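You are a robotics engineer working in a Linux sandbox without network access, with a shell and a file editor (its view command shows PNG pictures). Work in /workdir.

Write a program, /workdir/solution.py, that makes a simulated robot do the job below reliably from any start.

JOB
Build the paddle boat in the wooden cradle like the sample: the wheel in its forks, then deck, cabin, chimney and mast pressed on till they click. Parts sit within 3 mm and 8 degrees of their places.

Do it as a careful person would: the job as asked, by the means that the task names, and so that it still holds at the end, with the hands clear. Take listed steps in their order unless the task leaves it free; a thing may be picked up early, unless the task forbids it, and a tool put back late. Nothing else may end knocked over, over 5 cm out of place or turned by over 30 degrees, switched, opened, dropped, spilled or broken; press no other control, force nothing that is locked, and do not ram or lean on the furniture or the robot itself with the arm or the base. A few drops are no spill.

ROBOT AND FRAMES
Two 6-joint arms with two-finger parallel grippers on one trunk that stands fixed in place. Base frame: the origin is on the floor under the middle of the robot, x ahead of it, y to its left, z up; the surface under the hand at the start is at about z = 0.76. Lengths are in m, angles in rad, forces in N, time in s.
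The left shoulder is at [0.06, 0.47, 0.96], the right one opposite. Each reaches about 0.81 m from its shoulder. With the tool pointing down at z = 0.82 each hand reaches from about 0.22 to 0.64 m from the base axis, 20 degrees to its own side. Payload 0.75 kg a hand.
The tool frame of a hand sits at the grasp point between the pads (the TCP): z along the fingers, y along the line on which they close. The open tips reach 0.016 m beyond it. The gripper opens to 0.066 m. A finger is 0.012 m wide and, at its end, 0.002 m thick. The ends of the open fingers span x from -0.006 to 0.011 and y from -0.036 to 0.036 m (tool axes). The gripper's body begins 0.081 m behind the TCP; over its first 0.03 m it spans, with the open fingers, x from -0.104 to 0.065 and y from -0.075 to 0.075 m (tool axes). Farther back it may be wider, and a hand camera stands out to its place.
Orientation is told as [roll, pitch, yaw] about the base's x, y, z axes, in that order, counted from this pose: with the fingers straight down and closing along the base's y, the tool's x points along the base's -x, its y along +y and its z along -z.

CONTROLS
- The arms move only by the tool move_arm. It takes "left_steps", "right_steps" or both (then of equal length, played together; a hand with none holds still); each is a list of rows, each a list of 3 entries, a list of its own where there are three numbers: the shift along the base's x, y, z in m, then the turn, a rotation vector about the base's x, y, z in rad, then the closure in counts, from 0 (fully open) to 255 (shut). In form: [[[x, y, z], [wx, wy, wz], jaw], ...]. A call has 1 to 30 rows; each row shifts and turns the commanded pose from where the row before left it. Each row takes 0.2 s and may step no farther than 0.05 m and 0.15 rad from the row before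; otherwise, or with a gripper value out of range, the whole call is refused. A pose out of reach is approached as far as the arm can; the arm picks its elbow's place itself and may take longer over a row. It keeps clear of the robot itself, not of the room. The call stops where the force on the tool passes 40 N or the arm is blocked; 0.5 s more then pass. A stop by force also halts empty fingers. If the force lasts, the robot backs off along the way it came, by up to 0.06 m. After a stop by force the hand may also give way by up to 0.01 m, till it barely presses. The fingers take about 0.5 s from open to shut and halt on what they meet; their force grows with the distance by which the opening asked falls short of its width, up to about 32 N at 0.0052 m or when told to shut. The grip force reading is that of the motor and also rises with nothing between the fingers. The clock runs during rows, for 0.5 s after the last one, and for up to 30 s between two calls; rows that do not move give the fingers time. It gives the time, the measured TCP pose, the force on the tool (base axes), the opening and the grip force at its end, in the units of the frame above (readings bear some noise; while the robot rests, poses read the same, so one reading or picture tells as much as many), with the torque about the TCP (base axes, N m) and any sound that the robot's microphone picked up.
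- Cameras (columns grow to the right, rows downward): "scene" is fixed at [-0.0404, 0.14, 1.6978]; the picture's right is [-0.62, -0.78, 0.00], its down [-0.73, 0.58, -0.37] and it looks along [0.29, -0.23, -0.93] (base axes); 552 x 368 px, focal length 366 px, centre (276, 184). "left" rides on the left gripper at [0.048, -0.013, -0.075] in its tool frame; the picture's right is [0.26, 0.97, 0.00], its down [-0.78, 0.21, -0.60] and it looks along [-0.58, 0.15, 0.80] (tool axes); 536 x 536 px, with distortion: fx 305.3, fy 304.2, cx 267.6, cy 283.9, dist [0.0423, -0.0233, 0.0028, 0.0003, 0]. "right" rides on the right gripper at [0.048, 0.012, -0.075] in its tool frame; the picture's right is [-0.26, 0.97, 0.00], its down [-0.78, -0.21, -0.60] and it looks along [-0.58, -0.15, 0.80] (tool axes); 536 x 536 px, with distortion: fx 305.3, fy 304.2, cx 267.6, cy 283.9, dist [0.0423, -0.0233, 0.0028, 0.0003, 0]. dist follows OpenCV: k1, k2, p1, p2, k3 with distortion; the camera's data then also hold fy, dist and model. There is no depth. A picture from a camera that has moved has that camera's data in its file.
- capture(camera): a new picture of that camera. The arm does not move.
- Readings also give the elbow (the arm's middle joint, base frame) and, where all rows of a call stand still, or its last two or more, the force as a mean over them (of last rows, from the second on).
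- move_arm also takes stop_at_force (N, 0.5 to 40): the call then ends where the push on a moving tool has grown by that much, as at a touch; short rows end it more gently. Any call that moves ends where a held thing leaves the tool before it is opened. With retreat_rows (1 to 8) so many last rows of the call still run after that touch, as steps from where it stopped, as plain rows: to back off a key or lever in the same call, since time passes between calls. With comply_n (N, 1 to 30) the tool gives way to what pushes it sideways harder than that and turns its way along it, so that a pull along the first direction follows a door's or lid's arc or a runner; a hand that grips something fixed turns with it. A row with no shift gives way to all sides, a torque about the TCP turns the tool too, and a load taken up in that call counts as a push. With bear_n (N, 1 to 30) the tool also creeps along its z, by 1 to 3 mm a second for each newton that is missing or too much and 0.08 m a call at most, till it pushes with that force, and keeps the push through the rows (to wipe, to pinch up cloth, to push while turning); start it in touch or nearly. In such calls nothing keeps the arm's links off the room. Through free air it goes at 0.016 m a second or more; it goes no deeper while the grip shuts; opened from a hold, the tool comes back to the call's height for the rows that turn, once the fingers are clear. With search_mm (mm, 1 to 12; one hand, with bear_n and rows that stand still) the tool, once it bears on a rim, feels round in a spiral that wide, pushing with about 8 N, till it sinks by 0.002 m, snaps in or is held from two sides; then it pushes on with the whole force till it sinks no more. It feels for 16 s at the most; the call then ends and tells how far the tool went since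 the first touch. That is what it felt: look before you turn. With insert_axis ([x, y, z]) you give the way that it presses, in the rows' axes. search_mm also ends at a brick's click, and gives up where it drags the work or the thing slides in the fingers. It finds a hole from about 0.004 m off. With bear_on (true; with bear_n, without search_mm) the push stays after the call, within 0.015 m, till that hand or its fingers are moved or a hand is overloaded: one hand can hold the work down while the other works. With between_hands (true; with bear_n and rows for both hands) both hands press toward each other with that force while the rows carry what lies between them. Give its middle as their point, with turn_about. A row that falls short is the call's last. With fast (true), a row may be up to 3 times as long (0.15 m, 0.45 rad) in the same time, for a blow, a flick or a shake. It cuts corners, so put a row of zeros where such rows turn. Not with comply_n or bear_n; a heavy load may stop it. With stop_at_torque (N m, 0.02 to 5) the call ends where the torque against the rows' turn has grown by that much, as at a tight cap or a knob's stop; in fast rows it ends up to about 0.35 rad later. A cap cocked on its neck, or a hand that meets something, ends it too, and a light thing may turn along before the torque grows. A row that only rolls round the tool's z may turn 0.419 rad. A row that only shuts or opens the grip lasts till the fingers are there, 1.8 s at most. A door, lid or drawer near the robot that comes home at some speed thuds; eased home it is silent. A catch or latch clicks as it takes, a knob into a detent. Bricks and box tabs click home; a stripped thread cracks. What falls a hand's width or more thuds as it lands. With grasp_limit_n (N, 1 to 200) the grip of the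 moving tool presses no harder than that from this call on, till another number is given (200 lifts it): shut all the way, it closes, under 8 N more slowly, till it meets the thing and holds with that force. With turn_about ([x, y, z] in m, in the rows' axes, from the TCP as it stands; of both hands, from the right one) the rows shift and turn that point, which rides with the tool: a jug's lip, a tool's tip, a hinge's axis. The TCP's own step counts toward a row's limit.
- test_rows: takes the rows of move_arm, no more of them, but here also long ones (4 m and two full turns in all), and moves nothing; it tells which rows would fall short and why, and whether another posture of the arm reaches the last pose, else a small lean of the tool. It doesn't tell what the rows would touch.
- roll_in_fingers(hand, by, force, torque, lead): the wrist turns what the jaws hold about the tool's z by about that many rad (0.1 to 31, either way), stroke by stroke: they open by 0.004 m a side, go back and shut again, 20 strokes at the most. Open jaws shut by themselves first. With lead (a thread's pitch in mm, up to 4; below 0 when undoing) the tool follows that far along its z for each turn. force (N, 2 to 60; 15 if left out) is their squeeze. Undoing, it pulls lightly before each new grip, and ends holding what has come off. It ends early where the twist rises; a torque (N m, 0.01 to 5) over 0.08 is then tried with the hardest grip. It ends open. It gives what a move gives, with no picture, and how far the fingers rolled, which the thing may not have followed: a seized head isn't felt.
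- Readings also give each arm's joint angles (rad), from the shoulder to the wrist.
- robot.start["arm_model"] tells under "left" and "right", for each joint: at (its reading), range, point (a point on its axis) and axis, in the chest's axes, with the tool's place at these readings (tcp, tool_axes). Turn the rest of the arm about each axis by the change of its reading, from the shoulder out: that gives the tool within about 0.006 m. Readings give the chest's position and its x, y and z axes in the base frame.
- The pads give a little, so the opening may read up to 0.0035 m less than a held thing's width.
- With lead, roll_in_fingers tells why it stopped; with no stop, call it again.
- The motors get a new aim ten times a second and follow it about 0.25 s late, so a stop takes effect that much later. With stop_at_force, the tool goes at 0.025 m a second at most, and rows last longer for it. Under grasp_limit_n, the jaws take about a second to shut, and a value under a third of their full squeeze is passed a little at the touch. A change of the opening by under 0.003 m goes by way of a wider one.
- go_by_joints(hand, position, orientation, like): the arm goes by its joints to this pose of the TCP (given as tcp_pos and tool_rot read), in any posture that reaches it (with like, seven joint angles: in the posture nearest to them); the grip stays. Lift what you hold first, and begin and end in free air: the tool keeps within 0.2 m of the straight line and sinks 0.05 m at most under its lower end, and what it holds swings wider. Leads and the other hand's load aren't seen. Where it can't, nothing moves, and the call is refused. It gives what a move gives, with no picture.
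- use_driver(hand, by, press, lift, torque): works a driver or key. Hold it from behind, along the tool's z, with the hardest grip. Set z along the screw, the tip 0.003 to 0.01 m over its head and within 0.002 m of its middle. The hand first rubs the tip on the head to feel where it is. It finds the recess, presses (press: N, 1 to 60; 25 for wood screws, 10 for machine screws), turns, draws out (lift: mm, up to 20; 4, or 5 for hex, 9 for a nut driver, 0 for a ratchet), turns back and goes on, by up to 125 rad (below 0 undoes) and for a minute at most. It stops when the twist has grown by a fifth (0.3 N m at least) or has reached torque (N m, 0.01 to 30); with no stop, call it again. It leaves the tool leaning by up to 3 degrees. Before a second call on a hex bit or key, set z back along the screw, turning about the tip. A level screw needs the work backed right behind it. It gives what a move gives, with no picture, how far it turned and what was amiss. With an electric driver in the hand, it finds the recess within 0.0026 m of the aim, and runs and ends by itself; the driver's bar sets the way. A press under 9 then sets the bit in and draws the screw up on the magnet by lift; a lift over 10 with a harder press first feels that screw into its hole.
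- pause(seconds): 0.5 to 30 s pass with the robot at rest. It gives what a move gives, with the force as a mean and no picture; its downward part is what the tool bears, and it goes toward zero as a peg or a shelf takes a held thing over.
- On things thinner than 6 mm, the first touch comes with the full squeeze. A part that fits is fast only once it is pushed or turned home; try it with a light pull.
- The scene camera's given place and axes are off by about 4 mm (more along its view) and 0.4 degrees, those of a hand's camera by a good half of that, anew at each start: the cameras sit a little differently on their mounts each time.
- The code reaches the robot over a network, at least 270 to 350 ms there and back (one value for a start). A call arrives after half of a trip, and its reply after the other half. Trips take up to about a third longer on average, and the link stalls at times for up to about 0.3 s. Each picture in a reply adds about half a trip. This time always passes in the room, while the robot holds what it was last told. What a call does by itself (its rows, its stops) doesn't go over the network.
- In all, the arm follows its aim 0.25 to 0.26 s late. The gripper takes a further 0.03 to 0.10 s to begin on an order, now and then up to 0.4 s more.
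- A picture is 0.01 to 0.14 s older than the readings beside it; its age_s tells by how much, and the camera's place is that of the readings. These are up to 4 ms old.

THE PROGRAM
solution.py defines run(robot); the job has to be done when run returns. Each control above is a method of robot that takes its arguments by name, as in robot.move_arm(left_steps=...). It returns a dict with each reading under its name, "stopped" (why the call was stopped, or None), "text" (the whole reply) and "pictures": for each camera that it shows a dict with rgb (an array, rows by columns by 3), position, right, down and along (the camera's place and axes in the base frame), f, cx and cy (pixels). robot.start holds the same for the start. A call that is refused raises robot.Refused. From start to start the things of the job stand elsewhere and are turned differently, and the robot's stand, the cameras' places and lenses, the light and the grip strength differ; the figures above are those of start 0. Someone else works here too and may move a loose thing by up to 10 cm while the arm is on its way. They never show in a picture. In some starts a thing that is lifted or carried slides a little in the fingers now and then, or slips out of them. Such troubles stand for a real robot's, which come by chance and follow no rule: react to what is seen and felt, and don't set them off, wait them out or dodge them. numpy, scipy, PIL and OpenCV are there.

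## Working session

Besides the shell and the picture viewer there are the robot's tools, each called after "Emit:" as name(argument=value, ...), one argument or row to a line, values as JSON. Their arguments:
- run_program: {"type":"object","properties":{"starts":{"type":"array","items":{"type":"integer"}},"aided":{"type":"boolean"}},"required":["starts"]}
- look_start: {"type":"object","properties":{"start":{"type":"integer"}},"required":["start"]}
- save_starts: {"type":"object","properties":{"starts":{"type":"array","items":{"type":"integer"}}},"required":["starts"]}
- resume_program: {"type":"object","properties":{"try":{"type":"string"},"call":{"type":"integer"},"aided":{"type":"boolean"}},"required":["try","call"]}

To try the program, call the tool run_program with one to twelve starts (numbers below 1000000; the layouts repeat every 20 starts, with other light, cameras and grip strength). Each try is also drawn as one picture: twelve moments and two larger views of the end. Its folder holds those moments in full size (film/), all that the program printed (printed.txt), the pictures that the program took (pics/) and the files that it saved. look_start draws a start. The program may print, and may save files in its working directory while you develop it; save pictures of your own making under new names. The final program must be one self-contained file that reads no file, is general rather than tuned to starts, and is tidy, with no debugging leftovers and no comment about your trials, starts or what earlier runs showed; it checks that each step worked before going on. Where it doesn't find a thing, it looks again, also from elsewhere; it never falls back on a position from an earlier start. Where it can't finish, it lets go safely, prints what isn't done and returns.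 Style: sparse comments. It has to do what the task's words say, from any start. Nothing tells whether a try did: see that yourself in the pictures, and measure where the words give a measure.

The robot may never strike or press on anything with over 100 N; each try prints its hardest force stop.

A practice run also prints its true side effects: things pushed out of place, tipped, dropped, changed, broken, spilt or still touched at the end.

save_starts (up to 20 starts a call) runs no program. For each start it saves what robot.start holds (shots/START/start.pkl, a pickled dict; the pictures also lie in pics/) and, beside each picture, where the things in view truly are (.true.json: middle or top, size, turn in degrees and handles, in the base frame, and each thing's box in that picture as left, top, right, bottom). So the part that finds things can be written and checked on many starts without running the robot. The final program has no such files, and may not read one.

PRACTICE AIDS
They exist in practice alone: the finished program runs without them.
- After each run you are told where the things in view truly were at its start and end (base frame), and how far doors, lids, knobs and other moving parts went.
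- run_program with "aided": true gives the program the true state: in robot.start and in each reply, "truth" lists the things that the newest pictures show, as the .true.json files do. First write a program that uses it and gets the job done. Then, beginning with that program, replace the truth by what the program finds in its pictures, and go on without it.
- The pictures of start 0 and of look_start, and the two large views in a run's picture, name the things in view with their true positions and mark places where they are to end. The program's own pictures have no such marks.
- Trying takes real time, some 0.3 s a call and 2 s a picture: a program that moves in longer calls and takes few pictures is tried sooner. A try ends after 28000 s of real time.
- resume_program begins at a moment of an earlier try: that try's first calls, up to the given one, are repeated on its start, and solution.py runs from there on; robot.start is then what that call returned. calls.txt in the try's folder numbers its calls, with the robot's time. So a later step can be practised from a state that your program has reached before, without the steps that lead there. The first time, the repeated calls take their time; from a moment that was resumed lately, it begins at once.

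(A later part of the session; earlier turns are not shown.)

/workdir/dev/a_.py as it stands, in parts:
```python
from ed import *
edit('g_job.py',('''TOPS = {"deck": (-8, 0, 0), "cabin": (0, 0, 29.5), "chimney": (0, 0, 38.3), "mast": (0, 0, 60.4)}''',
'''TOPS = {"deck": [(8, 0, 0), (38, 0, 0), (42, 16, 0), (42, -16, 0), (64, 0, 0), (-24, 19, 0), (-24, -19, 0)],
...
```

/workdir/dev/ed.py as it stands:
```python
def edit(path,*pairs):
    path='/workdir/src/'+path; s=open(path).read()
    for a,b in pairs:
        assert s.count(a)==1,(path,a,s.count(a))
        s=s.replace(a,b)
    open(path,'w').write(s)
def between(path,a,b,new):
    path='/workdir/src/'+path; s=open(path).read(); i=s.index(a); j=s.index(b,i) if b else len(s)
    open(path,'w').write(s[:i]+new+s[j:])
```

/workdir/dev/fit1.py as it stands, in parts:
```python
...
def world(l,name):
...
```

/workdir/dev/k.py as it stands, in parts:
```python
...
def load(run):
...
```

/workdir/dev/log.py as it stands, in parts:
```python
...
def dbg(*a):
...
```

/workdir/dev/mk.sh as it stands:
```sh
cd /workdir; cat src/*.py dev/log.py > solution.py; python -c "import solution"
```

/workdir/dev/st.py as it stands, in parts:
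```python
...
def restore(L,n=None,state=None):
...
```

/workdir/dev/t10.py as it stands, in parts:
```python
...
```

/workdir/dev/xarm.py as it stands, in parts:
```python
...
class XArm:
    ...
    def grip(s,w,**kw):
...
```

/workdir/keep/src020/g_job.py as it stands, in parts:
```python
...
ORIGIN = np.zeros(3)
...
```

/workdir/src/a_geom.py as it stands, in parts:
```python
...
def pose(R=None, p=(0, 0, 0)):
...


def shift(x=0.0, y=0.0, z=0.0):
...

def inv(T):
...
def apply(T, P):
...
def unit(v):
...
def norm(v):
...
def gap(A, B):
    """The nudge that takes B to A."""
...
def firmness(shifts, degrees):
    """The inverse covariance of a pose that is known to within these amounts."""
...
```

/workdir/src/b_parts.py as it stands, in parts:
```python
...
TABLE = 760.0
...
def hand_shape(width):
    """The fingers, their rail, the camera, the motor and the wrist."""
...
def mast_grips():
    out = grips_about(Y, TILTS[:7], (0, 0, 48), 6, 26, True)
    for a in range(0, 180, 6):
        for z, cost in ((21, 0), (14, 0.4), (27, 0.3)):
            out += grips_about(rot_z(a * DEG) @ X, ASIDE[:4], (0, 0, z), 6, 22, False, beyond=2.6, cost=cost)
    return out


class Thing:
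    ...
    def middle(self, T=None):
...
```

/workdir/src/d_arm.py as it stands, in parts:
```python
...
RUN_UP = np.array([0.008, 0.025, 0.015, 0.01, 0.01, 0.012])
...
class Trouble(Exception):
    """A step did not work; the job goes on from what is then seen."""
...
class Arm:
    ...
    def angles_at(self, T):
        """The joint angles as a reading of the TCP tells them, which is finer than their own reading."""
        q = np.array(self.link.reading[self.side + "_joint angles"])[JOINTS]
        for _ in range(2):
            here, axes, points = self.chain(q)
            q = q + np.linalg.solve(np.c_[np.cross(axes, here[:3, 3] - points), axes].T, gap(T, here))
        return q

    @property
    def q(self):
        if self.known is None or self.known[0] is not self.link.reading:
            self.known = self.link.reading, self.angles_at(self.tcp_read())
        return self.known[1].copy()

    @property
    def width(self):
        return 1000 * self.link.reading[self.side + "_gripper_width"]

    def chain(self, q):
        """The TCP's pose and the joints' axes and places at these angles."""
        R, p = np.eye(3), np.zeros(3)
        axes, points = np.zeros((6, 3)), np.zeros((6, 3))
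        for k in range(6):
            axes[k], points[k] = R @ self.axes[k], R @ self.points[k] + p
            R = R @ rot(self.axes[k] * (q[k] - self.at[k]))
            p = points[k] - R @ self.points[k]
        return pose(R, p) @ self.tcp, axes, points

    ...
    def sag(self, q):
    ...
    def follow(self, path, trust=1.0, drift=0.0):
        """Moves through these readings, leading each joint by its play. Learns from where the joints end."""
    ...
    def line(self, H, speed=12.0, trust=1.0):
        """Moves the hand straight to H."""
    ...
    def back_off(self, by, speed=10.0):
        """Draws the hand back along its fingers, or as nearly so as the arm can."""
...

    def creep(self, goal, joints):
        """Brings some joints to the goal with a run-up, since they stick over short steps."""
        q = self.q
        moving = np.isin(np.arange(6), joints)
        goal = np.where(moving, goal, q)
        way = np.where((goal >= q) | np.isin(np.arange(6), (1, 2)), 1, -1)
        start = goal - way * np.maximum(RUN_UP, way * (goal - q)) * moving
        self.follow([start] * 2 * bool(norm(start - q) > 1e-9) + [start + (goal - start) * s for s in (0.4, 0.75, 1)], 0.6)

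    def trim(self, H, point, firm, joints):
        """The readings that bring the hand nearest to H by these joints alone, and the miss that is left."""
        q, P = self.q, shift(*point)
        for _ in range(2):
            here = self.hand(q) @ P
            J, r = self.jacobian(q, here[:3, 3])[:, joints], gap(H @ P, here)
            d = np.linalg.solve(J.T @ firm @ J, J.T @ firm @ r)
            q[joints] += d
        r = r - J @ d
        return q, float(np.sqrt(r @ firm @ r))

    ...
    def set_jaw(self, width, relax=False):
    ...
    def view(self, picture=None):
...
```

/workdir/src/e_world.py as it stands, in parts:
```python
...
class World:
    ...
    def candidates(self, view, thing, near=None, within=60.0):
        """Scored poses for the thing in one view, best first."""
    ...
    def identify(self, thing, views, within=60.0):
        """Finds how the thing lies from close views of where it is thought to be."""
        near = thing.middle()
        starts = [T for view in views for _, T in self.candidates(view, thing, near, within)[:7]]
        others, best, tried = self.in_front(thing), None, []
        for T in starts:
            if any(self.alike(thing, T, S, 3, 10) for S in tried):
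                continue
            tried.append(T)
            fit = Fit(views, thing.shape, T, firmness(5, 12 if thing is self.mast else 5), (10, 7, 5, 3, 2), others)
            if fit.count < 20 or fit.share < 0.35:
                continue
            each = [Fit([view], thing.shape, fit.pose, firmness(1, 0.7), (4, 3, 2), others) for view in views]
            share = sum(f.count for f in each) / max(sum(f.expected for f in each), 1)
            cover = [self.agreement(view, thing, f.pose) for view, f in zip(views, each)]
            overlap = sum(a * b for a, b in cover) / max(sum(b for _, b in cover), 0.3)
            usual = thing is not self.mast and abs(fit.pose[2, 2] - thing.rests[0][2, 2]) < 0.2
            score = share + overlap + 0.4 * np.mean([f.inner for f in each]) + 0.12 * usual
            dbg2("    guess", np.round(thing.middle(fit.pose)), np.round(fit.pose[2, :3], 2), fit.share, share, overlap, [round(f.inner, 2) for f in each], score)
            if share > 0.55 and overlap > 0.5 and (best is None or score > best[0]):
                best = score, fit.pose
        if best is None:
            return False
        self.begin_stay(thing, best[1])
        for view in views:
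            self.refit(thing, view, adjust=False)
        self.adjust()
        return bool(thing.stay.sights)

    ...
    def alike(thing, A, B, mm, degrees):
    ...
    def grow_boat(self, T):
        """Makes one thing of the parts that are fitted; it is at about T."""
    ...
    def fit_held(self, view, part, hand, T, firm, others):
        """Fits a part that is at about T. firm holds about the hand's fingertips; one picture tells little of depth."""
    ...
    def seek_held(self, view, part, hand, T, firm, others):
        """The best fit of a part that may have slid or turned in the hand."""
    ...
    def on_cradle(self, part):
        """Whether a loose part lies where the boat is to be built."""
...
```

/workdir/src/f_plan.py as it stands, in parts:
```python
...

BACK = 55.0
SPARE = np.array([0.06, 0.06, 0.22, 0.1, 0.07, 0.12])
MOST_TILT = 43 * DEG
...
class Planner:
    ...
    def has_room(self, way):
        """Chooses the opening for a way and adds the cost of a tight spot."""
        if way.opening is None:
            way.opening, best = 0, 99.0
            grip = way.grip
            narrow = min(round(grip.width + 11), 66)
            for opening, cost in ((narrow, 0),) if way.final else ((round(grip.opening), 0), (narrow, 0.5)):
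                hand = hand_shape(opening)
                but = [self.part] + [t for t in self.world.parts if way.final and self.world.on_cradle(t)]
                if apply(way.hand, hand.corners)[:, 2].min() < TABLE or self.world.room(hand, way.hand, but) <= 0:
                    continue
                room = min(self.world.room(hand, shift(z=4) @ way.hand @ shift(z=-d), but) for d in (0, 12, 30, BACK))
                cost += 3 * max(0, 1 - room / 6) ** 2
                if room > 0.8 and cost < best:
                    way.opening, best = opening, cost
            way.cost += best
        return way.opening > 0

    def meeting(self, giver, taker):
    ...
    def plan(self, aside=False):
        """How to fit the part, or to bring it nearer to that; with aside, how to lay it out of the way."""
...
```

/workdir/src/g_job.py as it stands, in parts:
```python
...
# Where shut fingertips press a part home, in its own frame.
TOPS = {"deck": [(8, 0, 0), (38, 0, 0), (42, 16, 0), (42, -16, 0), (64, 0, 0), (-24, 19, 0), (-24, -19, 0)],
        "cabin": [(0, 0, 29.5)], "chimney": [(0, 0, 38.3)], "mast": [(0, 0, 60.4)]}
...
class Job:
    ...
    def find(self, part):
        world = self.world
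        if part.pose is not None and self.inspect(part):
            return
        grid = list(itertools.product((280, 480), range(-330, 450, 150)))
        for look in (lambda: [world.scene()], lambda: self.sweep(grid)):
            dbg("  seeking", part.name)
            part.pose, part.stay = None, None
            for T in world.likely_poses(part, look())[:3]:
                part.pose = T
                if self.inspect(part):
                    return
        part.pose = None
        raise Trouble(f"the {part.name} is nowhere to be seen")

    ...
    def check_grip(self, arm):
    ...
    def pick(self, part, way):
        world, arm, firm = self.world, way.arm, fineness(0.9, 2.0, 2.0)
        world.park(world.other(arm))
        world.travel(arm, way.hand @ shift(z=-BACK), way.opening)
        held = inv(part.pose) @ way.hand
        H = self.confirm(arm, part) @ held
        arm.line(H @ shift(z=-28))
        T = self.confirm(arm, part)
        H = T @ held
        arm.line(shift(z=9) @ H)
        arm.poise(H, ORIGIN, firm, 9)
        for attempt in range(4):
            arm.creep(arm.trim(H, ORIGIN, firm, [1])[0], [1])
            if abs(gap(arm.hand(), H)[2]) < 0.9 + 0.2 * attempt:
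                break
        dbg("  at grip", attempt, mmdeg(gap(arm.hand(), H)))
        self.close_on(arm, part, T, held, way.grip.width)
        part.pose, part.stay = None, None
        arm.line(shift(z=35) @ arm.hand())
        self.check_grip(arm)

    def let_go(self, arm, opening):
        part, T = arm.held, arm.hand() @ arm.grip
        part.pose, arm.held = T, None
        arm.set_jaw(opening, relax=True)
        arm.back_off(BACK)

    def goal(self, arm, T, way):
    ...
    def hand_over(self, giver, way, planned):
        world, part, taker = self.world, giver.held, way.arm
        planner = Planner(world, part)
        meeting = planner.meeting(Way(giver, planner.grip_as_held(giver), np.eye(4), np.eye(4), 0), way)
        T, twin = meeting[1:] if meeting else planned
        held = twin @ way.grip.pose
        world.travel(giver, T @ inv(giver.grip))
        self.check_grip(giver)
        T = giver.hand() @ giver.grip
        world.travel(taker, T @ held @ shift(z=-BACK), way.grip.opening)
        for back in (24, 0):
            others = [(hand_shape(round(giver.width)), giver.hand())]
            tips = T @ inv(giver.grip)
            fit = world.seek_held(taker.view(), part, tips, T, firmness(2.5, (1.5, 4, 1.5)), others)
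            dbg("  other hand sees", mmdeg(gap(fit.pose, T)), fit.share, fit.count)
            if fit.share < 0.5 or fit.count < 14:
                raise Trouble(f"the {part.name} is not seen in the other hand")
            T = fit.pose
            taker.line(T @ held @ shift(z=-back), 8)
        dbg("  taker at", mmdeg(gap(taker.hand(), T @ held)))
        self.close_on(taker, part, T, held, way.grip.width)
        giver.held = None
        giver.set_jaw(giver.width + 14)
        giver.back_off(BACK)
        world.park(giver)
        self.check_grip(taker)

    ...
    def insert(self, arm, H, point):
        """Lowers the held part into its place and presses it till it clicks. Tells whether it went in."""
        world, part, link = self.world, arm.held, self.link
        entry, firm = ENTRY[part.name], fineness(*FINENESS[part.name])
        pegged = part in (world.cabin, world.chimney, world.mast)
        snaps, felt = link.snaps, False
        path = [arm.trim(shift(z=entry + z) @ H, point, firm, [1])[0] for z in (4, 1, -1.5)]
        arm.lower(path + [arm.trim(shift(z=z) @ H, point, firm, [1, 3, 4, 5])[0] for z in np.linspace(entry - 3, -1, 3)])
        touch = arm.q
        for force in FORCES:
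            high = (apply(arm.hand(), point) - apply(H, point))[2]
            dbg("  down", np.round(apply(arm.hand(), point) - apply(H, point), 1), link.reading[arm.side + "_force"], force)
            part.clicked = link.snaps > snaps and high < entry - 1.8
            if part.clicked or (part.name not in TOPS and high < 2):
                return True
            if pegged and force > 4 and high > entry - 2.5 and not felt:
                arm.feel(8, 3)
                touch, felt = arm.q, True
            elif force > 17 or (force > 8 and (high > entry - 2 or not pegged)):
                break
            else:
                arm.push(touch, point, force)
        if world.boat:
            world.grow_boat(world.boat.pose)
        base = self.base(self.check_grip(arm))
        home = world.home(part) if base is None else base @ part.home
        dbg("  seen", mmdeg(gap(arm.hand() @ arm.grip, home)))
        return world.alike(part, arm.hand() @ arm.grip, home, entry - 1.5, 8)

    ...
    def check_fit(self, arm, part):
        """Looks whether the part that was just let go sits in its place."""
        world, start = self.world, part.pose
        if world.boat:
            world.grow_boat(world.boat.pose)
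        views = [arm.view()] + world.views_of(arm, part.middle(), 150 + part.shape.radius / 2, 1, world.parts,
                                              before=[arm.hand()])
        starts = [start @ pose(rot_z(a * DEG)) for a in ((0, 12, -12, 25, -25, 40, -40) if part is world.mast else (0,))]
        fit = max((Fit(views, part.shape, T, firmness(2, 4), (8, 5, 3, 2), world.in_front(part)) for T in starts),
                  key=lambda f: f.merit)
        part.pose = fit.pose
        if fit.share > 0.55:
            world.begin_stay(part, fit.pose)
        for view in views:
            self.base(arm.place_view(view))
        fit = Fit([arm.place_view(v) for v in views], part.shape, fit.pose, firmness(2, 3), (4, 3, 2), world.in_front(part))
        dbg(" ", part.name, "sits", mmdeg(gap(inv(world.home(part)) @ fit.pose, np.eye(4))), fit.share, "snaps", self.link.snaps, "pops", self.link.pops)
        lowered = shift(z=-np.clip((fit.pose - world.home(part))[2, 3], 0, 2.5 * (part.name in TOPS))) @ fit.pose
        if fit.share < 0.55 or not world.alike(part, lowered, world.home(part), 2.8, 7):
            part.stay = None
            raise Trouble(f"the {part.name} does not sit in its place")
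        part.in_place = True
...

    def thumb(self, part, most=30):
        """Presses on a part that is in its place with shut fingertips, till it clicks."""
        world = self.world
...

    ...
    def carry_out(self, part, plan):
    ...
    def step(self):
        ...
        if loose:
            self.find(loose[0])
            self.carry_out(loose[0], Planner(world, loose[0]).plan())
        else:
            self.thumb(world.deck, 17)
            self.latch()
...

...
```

View /workdir/pics/z.png

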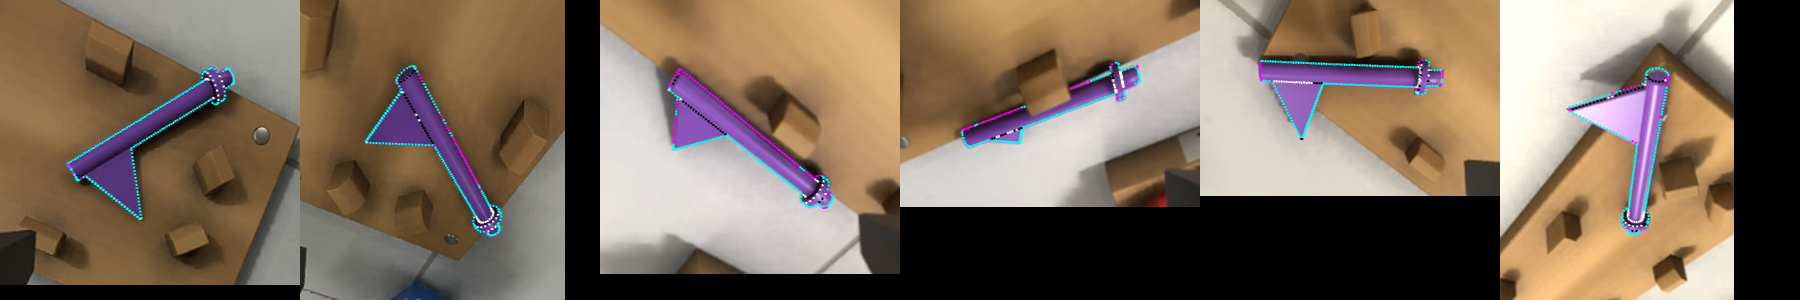

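```bash
cd /workdir/dev; cat > e1.py <<'E'
from ed import *
edit('b_parts.py',("((21, 0), (14, 0.4), (27, 0.3))","((21, 0), (14, 0.4), (27, 0.3), (9.5, 0.9), (31, 0.7))"))
between('f_plan.py',"            narrow = min(round","            way.cost += best",'''            narrow = min(round(grip.width + 11), 66)
            openings = [(narrow, 0)] if way.final else [(round(grip.opening), 0), (narrow, 0.5), (narrow - 4, 1.5)]
            but = [self.part] + [t for t in self.world.parts if way.final and self.world.on_cradle(t)]
            low = shift(z=GRAZE) @ way.hand
            for opening, cost in openings:
                hand = hand_shape(opening)
                if cost >= best or apply(low, hand.corners)[:, 2].min() < TABLE or self.world.room(hand, low, but) <= 0:
                    continue
                room = min(self.world.room(hand, shift(z=4) @ low @ shift(z=-d), but) for d in (0, 12, 30, BACK))
                cost += 3 * max(0, 1 - room / 5.5) ** 2
                if room > 0.8 and cost < best:
                    way.opening, best = opening, cost
''')
edit('f_plan.py',("BACK = 55.0\n","BACK, GRAZE = 55.0, 1.7\n"))
E
python e1.py; python t10.py 030_start1 030_start3 030_start5
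```

```text
030_start1 [[-0.8, -0.05, -0.6, 64.42], [0.59, 0.09, -0.8, 42.69], [0.09, -0.99, -0.04, 3.8]]
50 [('l', 20, np.float64(2.0)), ('l', 26, np.float64(1.9)), ('l', 13, np.float64(2.3)), ('l', 30, np.float64(3.0)), ('l', 9, np.float64(2.3)), ('l', 20, np.float64(3.0)), ('l', 13, np.float64(3.6)), ('l', 26, np.float64(2.9))] 60
030_start3 [[0.0, -0.05, 1.0, 2.22], [-0.87, -0.5, -0.02, 45.41], [0.5, -0.87, -0.05, 5.18]]
78 [('r', 10, np.float64(5.7)), ('r', 10, np.float64(7.3)), ('l', 10, np.float64(9.1))] 60
030_start5 [[0.57, 0.07, 0.82, 46.59], [-0.8, -0.18, 0.58, 10.81], [0.19, -0.98, -0.05, 5.31]]
120 [('r', 10, np.float64(1.8)), ('r', 10, np.float64(2.1)), ('r', 10, np.float64(2.1)), ('r', 10, np.float64(2.3)), ('r', 9, np.float64(2.6)), ('r', 9, np.float64(3.0)), ('r', 10, np.float64(3.1)), ('r', 10, np.float64(3.4))] 60
```

```bash
cd /workdir/dev; cat > t11.py <<'E'
"""python t11.py RUN a b: joint-level log"""
from st import *
L=load(sys.argv[1]); a,b=int(sys.argv[2]),int(sys.argv[3])
s=[x for x in L['notes'] if x['kind']=='state' and x['at']<=a][-1]
job=restore(L,state=s); np.set_printoptions(precision=1,suppress=True)
for x in L['notes']:
    if x['kind']=='send' and a<=x['at']<=b:
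        arm=job.arms[x['side']=='right']; q0,q=x['q0'],x['q']
        r=L['log'][x['at']-1][2]
        print(x['at'],len(x['aims']),'cmd',1000*(x['aims'][-1]-x['aim0']),'moved',1000*(q-q0),'lead',1000*(x['aims'][-1]-q-arm.sag(q)),'tips',arm.hand(q)[:3,3],r[x['side']+'_force'])
print(np.round(q,2))
E
python t11.py 030_start6 163 168; python t11.py 030_start6 76 82;  python t11.py 030_start9 187 195
```

```text
163 3 cmd [  9.7  29.2  16.6 -10.6 -44.9   9.4] moved [  7.1  27.   19.2  -9.5 -44.5   3.5] lead [-0.2 20.8  4.7  1.2 -3.6  3. ] tips [394.5 154.7 798.1] [2.5, -0.7, 3.8]
164 6 cmd [ -2.7 -18.5  -7.5  -3.8 -19.1   6.8] moved [  0.3   0.3  -3.8  -4.2 -12.    9.7] lead [ -0.3  -0.3   3.8  -1.9 -10.2   0.1] tips [397.8 152.4 798.9] [-4.2, 3.9, -1.2]
165 6 cmd [ 0.3 40.7 -3.7  2.1  6.1 -1.8] moved [  0.5  22.9 -10.2  -1.1   1.8   0.1] lead [-0.5 17.7 10.2  1.1 -1.8 -0.1] tips [397.6 152.5 790.8] [-3.7, 3.5, 2.6]
166 6 cmd [ 0.5  4.8 -8.6 -1.1  1.8  0.1] moved [-0.1  3.7 -5.4 -0.3  0.7 -0. ] lead [ 0.1 19.3  5.4  0.3 -0.7  0. ] tips [398.6 151.7 790.4] [-2.4, 2.3, 4.0]
167 6 cmd [-0.1  3.3 -5.4 -0.3  0.7 -0. ] moved [-0.1  7.4 -2.6  0.2 -3.8 -2.1] lead [ 0.1 14.8  2.6 -0.2  3.8  2.1] tips [399.  151.3 787.6] [-3.4, 5.1, 3.0]
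168 5 cmd [0. 0. 0. 0. 0. 0.] moved [ 0.1  0.2  0.4 -0.3 -1.6 -1.7] lead [-0.  16.8  2.2  0.1  5.1  3.8] tips [399.1 151.2 787.4] [-1.6, 1.1, 3.0]
[ 0.8  0.6  1.6 -0.   1.   0.2]
77 3 cmd [-20.4  51.  -21.8 -34.3 -47.2  18. ] moved [-22.3  49.2  -6.  -34.6 -56.   15.6] lead [-0.8 20.7 -8.5 -2.2  5.6  5.4] tips [362.7 195.1 784.7] [-4.4, 5.0, 3.2]
78 6 cmd [  2.7 -18.5   7.5  -8.8 -12.2  15.1] moved [  0.8   0.5  -0.1 -12.3  -8.4  23.5] lead [-0.8 -0.5  0.1  1.2 -6.9 -5.3] tips [364.5 193.5 785. ] [0.7, -1.3, 0.0]
79 6 cmd [ 0.8 43.5  0.   1.   4.8  0.3] moved [ 0.  27.7 -1.4  1.1  0.3 -3.2] lead [-0.  15.4  1.4 -1.1 -0.3  3.2] tips [361.6 197.  774.1] [-3.5, 4.9, 1.8]
80 6 cmd [ 0.  -1.2 -1.4  1.1  0.3 -3.1] moved [ 3.9  2.2 -3.6  7.7  2.8 -1. ] lead [-3.9 13.9  3.6 -7.7 -2.8  1. ] tips [360.1 195.3 773.7] [-2.6, 5.3, 3.4]
81 6 cmd [ 3.2 -1.6 -3.7  4.4  2.8 -1. ] moved [ 3.4 -4.3 -1.3 -0.4 -0.5  2.6] lead [-3.4 19.3  1.3  0.4  0.5 -2.6] tips [360.1 193.1 775.7] [-1.8, 3.8, 2.5]
82 5 cmd [0. 0. 0. 0. 0. 0.] moved [ 0.6  1.2  0.2 -0.6  0.6  0.6] lead [-3.6 17.6  1.1  1.  -0.2 -3.1] tips [359.8 193.3 775.2] [-3.3, 4.8, 3.9]
[ 0.9  0.5  2.  -0.6  0.7  1.7]
187 6 cmd [  2.7 -18.5   7.5  -9.  -16.3   3. ] moved [-0.2  0.5 -2.2 -9.7 -7.7 -0.2] lead [  0.2  -0.4   2.2   3.1 -11.7   0.2] tips [ 347.9 -144.2  775.8] [0.0, 0.3, -0.9]
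188 6 cmd [-0.2  0.4 -2.2  8.7 -1.7 -0.2] moved [ 0.2  0.5 -1.  11.1 -8.8 -3.5] lead [-0.2 -0.5  1.  -2.5  0.6  3.5] tips [ 348.1 -141.5  776.1] [3.4, 4.7, -1.5]
189 6 cmd [ 0.2  0.5 -1.  -8.1 10.3  3.9] moved [  0.8  -1.4   2.4 -12.6   6.7   8.7] lead [-0.8  1.3 -2.4  5.   1.9 -1.6] tips [ 347.7 -144.   775.9] [-1.0, -1.3, -3.3]
190 6 cmd [  0.8  -1.4   2.4   6.1 -10.9  -5.6] moved [-0.3  0.  -1.5  7.   2.8 -3.5] lead [  0.3  -0.    1.5  -0.4 -11.   -0.9] tips [ 347.2 -143.5  776.1] [0.3, 0.1, -0.9]
191 6 cmd [-0.3 41.6 -1.4 -1.2  6.4  2.1] moved [ 0.2 15.7 -0.6  0.1 -5.9  3.3] lead [-0.2 25.9  0.7 -0.1  6.  -3.3] tips [ 346.2 -144.5  769.7] [-4.3, -6.2, 9.2]
192 6 cmd [ 0.2  5.2 -0.6  0.1 -4.3  3.1] moved [ 0.5 -0.2  0.8 -2.  -4.3  4.2] lead [-0.5 26.8 -0.8  2.   4.4 -4.2] tips [ 346.6 -144.   769.7] [-3.0, -4.7, 9.7]
193 6 cmd [ 0.5  4.9  0.8 -2.  -3.6  3.5] moved [-0.   0.1  0.5  0.6 -2.7  0.6] lead [ 0.  26.6 -0.5 -0.6  2.7 -0.6] tips [ 346.7 -143.7  769.6] [-4.2, -4.8, 15.4]
194 6 cmd [-0.   4.8  0.5  0.6 -2.7  0.6] moved [-0.   0.9 -1.7 -0.4 -0.1  1.2] lead [ 0.  25.6  1.7  0.4  0.2 -1.2] tips [ 347.1 -143.3  769.6] [-4.7, -5.9, 17.8]
195 5 cmd [0. 0. 0. 0. 0. 0.] moved [ -1.    1.4  -3.6  -1.3 -10.9   2.2] lead [ 1.  20.   5.3  1.7 11.1 -3.4] tips [ 349.9 -140.8  770.2] [-2.5, -5.0, 15.0]
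[ 0.9  0.5  1.9 -0.1  0.6  1.8]
```

```bash
cd /workdir/dev; cat > e1.py <<'E'
from ed import *
between('d_arm.py',"    def creep(","    def trim(",'''    def creep(self, goal, joints, rest=None):
        """Brings some joints to the goal with a run-up, since they stick over short steps; the others keep to rest."""
        q = self.q
        moving = np.isin(np.arange(6), joints)
        goal = np.where(moving, goal, q)
        way = np.where((goal >= q) | np.isin(np.arange(6), (1, 2)), 1, -1)
        start = goal - way * np.maximum(RUN_UP, way * (goal - q)) * moving
        path = [start] * 2 * bool(norm(start - q) > 1e-9) + [start + (goal - start) * s for s in (0.4, 0.75, 1)]
        self.follow(path, 0.6, 0.0 if rest is None else (q - rest) * ~moving)

''')
edit('d_arm.py',('''    def chain(self, q):''','''    @property
    def borne(self):
        """The upward push on the hand."""
        return self.link.reading[self.side + "_force"][2]

    def chain(self, q):'''))
edit('g_job.py',('''        for attempt in range(4):
            arm.creep(arm.trim(H, ORIGIN, firm, [1])[0], [1])
            if abs(gap(arm.hand(), H)[2]) < 0.9 + 0.2 * attempt:
                break
''','''        poised, slack = arm.q, 0.9 if part in (world.deck, world.mast) else 1.6
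        for attempt in range(4):
            arm.creep(arm.trim(H, ORIGIN, firm, [1])[0], [1], poised)
            if abs(gap(arm.hand(), H)[2]) < slack + 0.2 * attempt or arm.borne > 8:
                break
'''),
('''        arm.set_jaw(opening, relax=True)
        arm.back_off(BACK)
''','''        width = arm.width
        arm.set_jaw(opening, relax=True)
        if arm.width < opening - 2.5:
            dbg("  fingers blocked at", arm.width)
            arm.set_jaw((arm.width + width) / 2 + 0.3)
        arm.back_off(BACK)
'''),
('''        self.check_grip(giver)
        T = giver.hand() @ giver.grip
''','''        own_view = self.check_grip(giver)
        T = giver.hand() @ giver.grip
'''),
('''            tips = T @ inv(giver.grip)
            fit = world.seek_held(taker.view(), part, tips, T, firmness(2.5, (1.5, 4, 1.5)), others)
''','''            view = taker.view()
            fit = world.seek_held(view, part, giver.hand(), T, firmness(2.5, (1.5, 4, 1.5)), others)
'''),
('''            T = fit.pose
            taker.line(''','''            T = fit.pose
            depth = world.fit_held(own_view, part, giver.hand(own_view.q), T, firmness(2.5, 1), ())
            if depth.share > 0.6:
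                ray = unit(part.middle(T) - view.pose[:3, 3])
                T = shift(*(ray * (ray @ (part.middle(depth.pose) - part.middle(T))))) @ T
            dbg("  depth", depth.share, np.round((T - fit.pose)[:3, 3], 1))
            taker.line('''),
('TOPS = {"deck": [(8, 0, 0), (38, 0, 0),','TOPS = {"deck": [(-10, 0, 0), (33, 0, 0), (38, 0, 0),'),
("        snaps, felt = link.snaps, False\n","        snaps, pops, felt = link.snaps, link.pops, False\n"),
('''            part.clicked = link.snaps > snaps and high < entry - 1.8
            if part.clicked or (part.name not in TOPS and high < 2):
''','''            part.clicked = link.snaps > snaps
            if part.clicked or link.pops > pops or (part.name not in TOPS and high < 2):
'''),
('''        if world.boat:
            world.grow_boat(world.boat.pose)
        base = self.base(self.check_grip(arm))
        home =''','''        if world.boat:
            world.grow_boat(world.boat.pose)
        base = self.base(self.check_grip(arm))
        home ='''))
between('g_job.py',"        lowered = shift(z=-np.clip","    def thumb(",'''        part.pose, part.stay = fit.pose, None
        if fit.share < 0.55 or not self.take_as_fitted(part):
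            raise Trouble(f"the {part.name} does not sit in its place")

    def take_as_fitted(self, part):
        """Makes a part one with the boat if it is seen in its place; it may still want a press."""
        world, home = self.world, self.world.home(part)
        lowered = shift(z=-np.clip((part.pose - home)[2, 3], 0, 2.5 * (part.name in TOPS))) @ part.pose
        part.in_place = world.alike(part, lowered, home, *((5, 60) if part.clicked else (2.8, 7)))
        if part.in_place:
            world.grow_boat(part.pose if part is world.hull else world.boat.pose)
        return part.in_place

''')
edit('g_job.py',('''            self.find(loose[0])
            self.carry_out(loose[0], Planner(world, loose[0]).plan())
''','''            self.find(loose[0])
            if not self.take_as_fitted(loose[0]):
                self.carry_out(loose[0], Planner(world, loose[0]).plan())
'''),
("        part.pose, part.stay = None, None\n        arm.line(shift(z=35)","        part.pose, part.stay, part.clicked = None, None, False\n        arm.line(shift(z=35)"))
edit('e_world.py',("        starts = [T for view in views for _, T in self.candidates(view, thing, near, within)[:7]]\n",
"        starts = [thing.pose] + [T for view in views for _, T in self.candidates(view, thing, near, within)[:7]]\n"))
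E
python e1.py; sh mk.sh; grep -n "sits\|!!\|heard\|slid\|thumb" ../runs/030_start{0,13}/dbg.txt | cut -d: -f3- | cut -c1-110
```

```text
[90/32]   hull sits [ 0.2  0.  -0.1 -0.5  0.1 -0.2] 0.9 snaps 0 pops 0
[106/38]   slid [ -0.1  -0.3   2.7   1.5 -14.    0.6] 0.85
[116/41]   wheel sits [  0.4  -0.1  -1.2  -0.2   0.2 -67.2] 0.87 snaps 0 pops 0
[148/52]   deck sits [ 0.1 -0.6  0.3  0.2  0.   0.1] 0.92 snaps 0 pops 0
[152/53]   thumb deck [-0.4  0.7 -1. ] [-3.1, -4.4, 2.0] 4
[153/53]   thumb deck [-0.4  0.4 -1.1] [0.3, 1.8, 1.5] 8
[154/53]   thumb deck [-0.8  0.1 -1.8] [2.8, 3.1, 2.7] 12
[155/53]   thumb deck [-1.5 -1.7 -4.9] [1.9, 2.7, 5.6] 17
[156/53]   thumb deck [-1.5 -1.7 -5.1] [-0.1, 0.1, 10.7] 23
[157/53]   thumb deck [-1.5 -1.7 -5.2] [0.6, 2.7, 14.5] 30
[181/60]   heard snap
[186/62]   cabin sits [ -0.1   0.   -0.    0.8  -1.3 179.8] 0.89 snaps 1 pops 0
[219/70]   heard snap
[224/72]   chimney sits [-0.1 -0.2  0.9  0.1 -0.1 76.4] 0.87 snaps 2 pops 0
[242/78]   slid [-0.2  0.1 -0.8 44.3  0.2 -0.3] 0.95
[254/82]   slid [ 0.8  0.5 -0.6  0.2  3.1 -1.7] 0.91
[274/85]   heard snap
[276/85]   heard pop
[276/85]   feel ['t: 620.5', 'the right tool went since the first touch: [-0.0012, 0.0003, -0.0012]', 'heard: 
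[281/87]   mast sits [-0.2 -0.7  0.5  0.2 -0.2 -0.1] 0.83 snaps 3 pops 1
[285/88]   heard snap
[285/88]   thumb deck [ 0.3 -0.4  2. ] [-1.7, -3.3, 6.6] 4
[285/88]   thumb deck [ 0.3 -0.4  2. ] [-1.7, -3.3, 6.6] 8
[285/88]   thumb deck [ 0.3 -0.4  2. ] [-1.7, -3.3, 6.6] 12
[285/88]   thumb deck [ 0.3 -0.4  2. ] [-1.7, -3.3, 6.6] 17
[285/88]   thumb deck [ 0.3 -0.4  2. ] [-1.7, -3.3, 6.6] 23
[285/88]   thumb deck [ 0.3 -0.4  2. ] [-1.7, -3.3, 6.6] 30
[290/89]   thumb deck [-0.   0.5  1.8] [-0.7, -1.3, 7.6] 4
[291/89]   thumb deck [-0.1  0.4  1.8] [1.9, 3.6, 2.1] 8
[292/89]   thumb deck [-0.2  0.3  1.6] [5.1, 6.1, 6.5] 12
[293/89]   thumb deck [ 0.  -0.2  1.5] [2.4, 2.9, 9.7] 17
[294/89]   thumb deck [-0.2 -0.4  1.4] [6.5, 7.7, 13.7] 23
[294/89]   thumb deck [-0.2 -0.4  1.4] [6.5, 7.7, 13.7] 30
[60/25]   hull sits [ 0.2 -0.4  0.2 -0.8  0.1  0.1] 0.95 snaps 0 pops 0
[86/34]   wheel sits [   0.1    0.2   -1.2  124.9 -128.7   -0.2] 0.87 snaps 0 pops 0
[104/40]   slid [ 1.3 -0.1  1.7 -0.9 -6.2  0.2] 0.93
[109/42]   heard snap
[114/44]   deck sits [-0.1 -0.8  0.8  0.5  0.  -0. ] 0.94 snaps 1 pops 0
[140/51]   heard snap
[145/53]   cabin sits [ -0.1  -0.3   0.2   0.5   0.1 179.6] 0.91 snaps 2 pops 0
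[209/66]   heard snap
[214/68]   chimney sits [-0.1 -0.2  0.8  0.3  0.1 88.6] 0.9 snaps 3 pops 0
[231/73]   slid [ -2.5  -0.3  -2.2 -23.5  -0.9  -0.4] 0.96
[300/85]   heard snap
[305/87]   mast sits [-0.  -0.3  0.7  0.2  0.1  0.9] 0.97 snaps 4 pops 0
[310/88]   thumb deck [1.3 0.5 1.8] [-6.6, -7.6, 5.2] 4
[311/88]   thumb deck [1.  0.4 1.8] [-2.7, -4.3, 1.9] 8
[312/88]   thumb deck [1.3 0.2 1.5] [-1.5, -0.9, 7.1] 12
[313/88]   thumb deck [ 1.2 -0.   1.5] [4.1, 4.8, 10.3] 17
[314/88]   thumb deck [ 0.9 -0.6  1.4] [-4.6, -4.9, 11.7] 23
[314/88]   thumb deck [ 0.9 -0.6  1.4] [-4.6, -4.9, 11.7] 30
```

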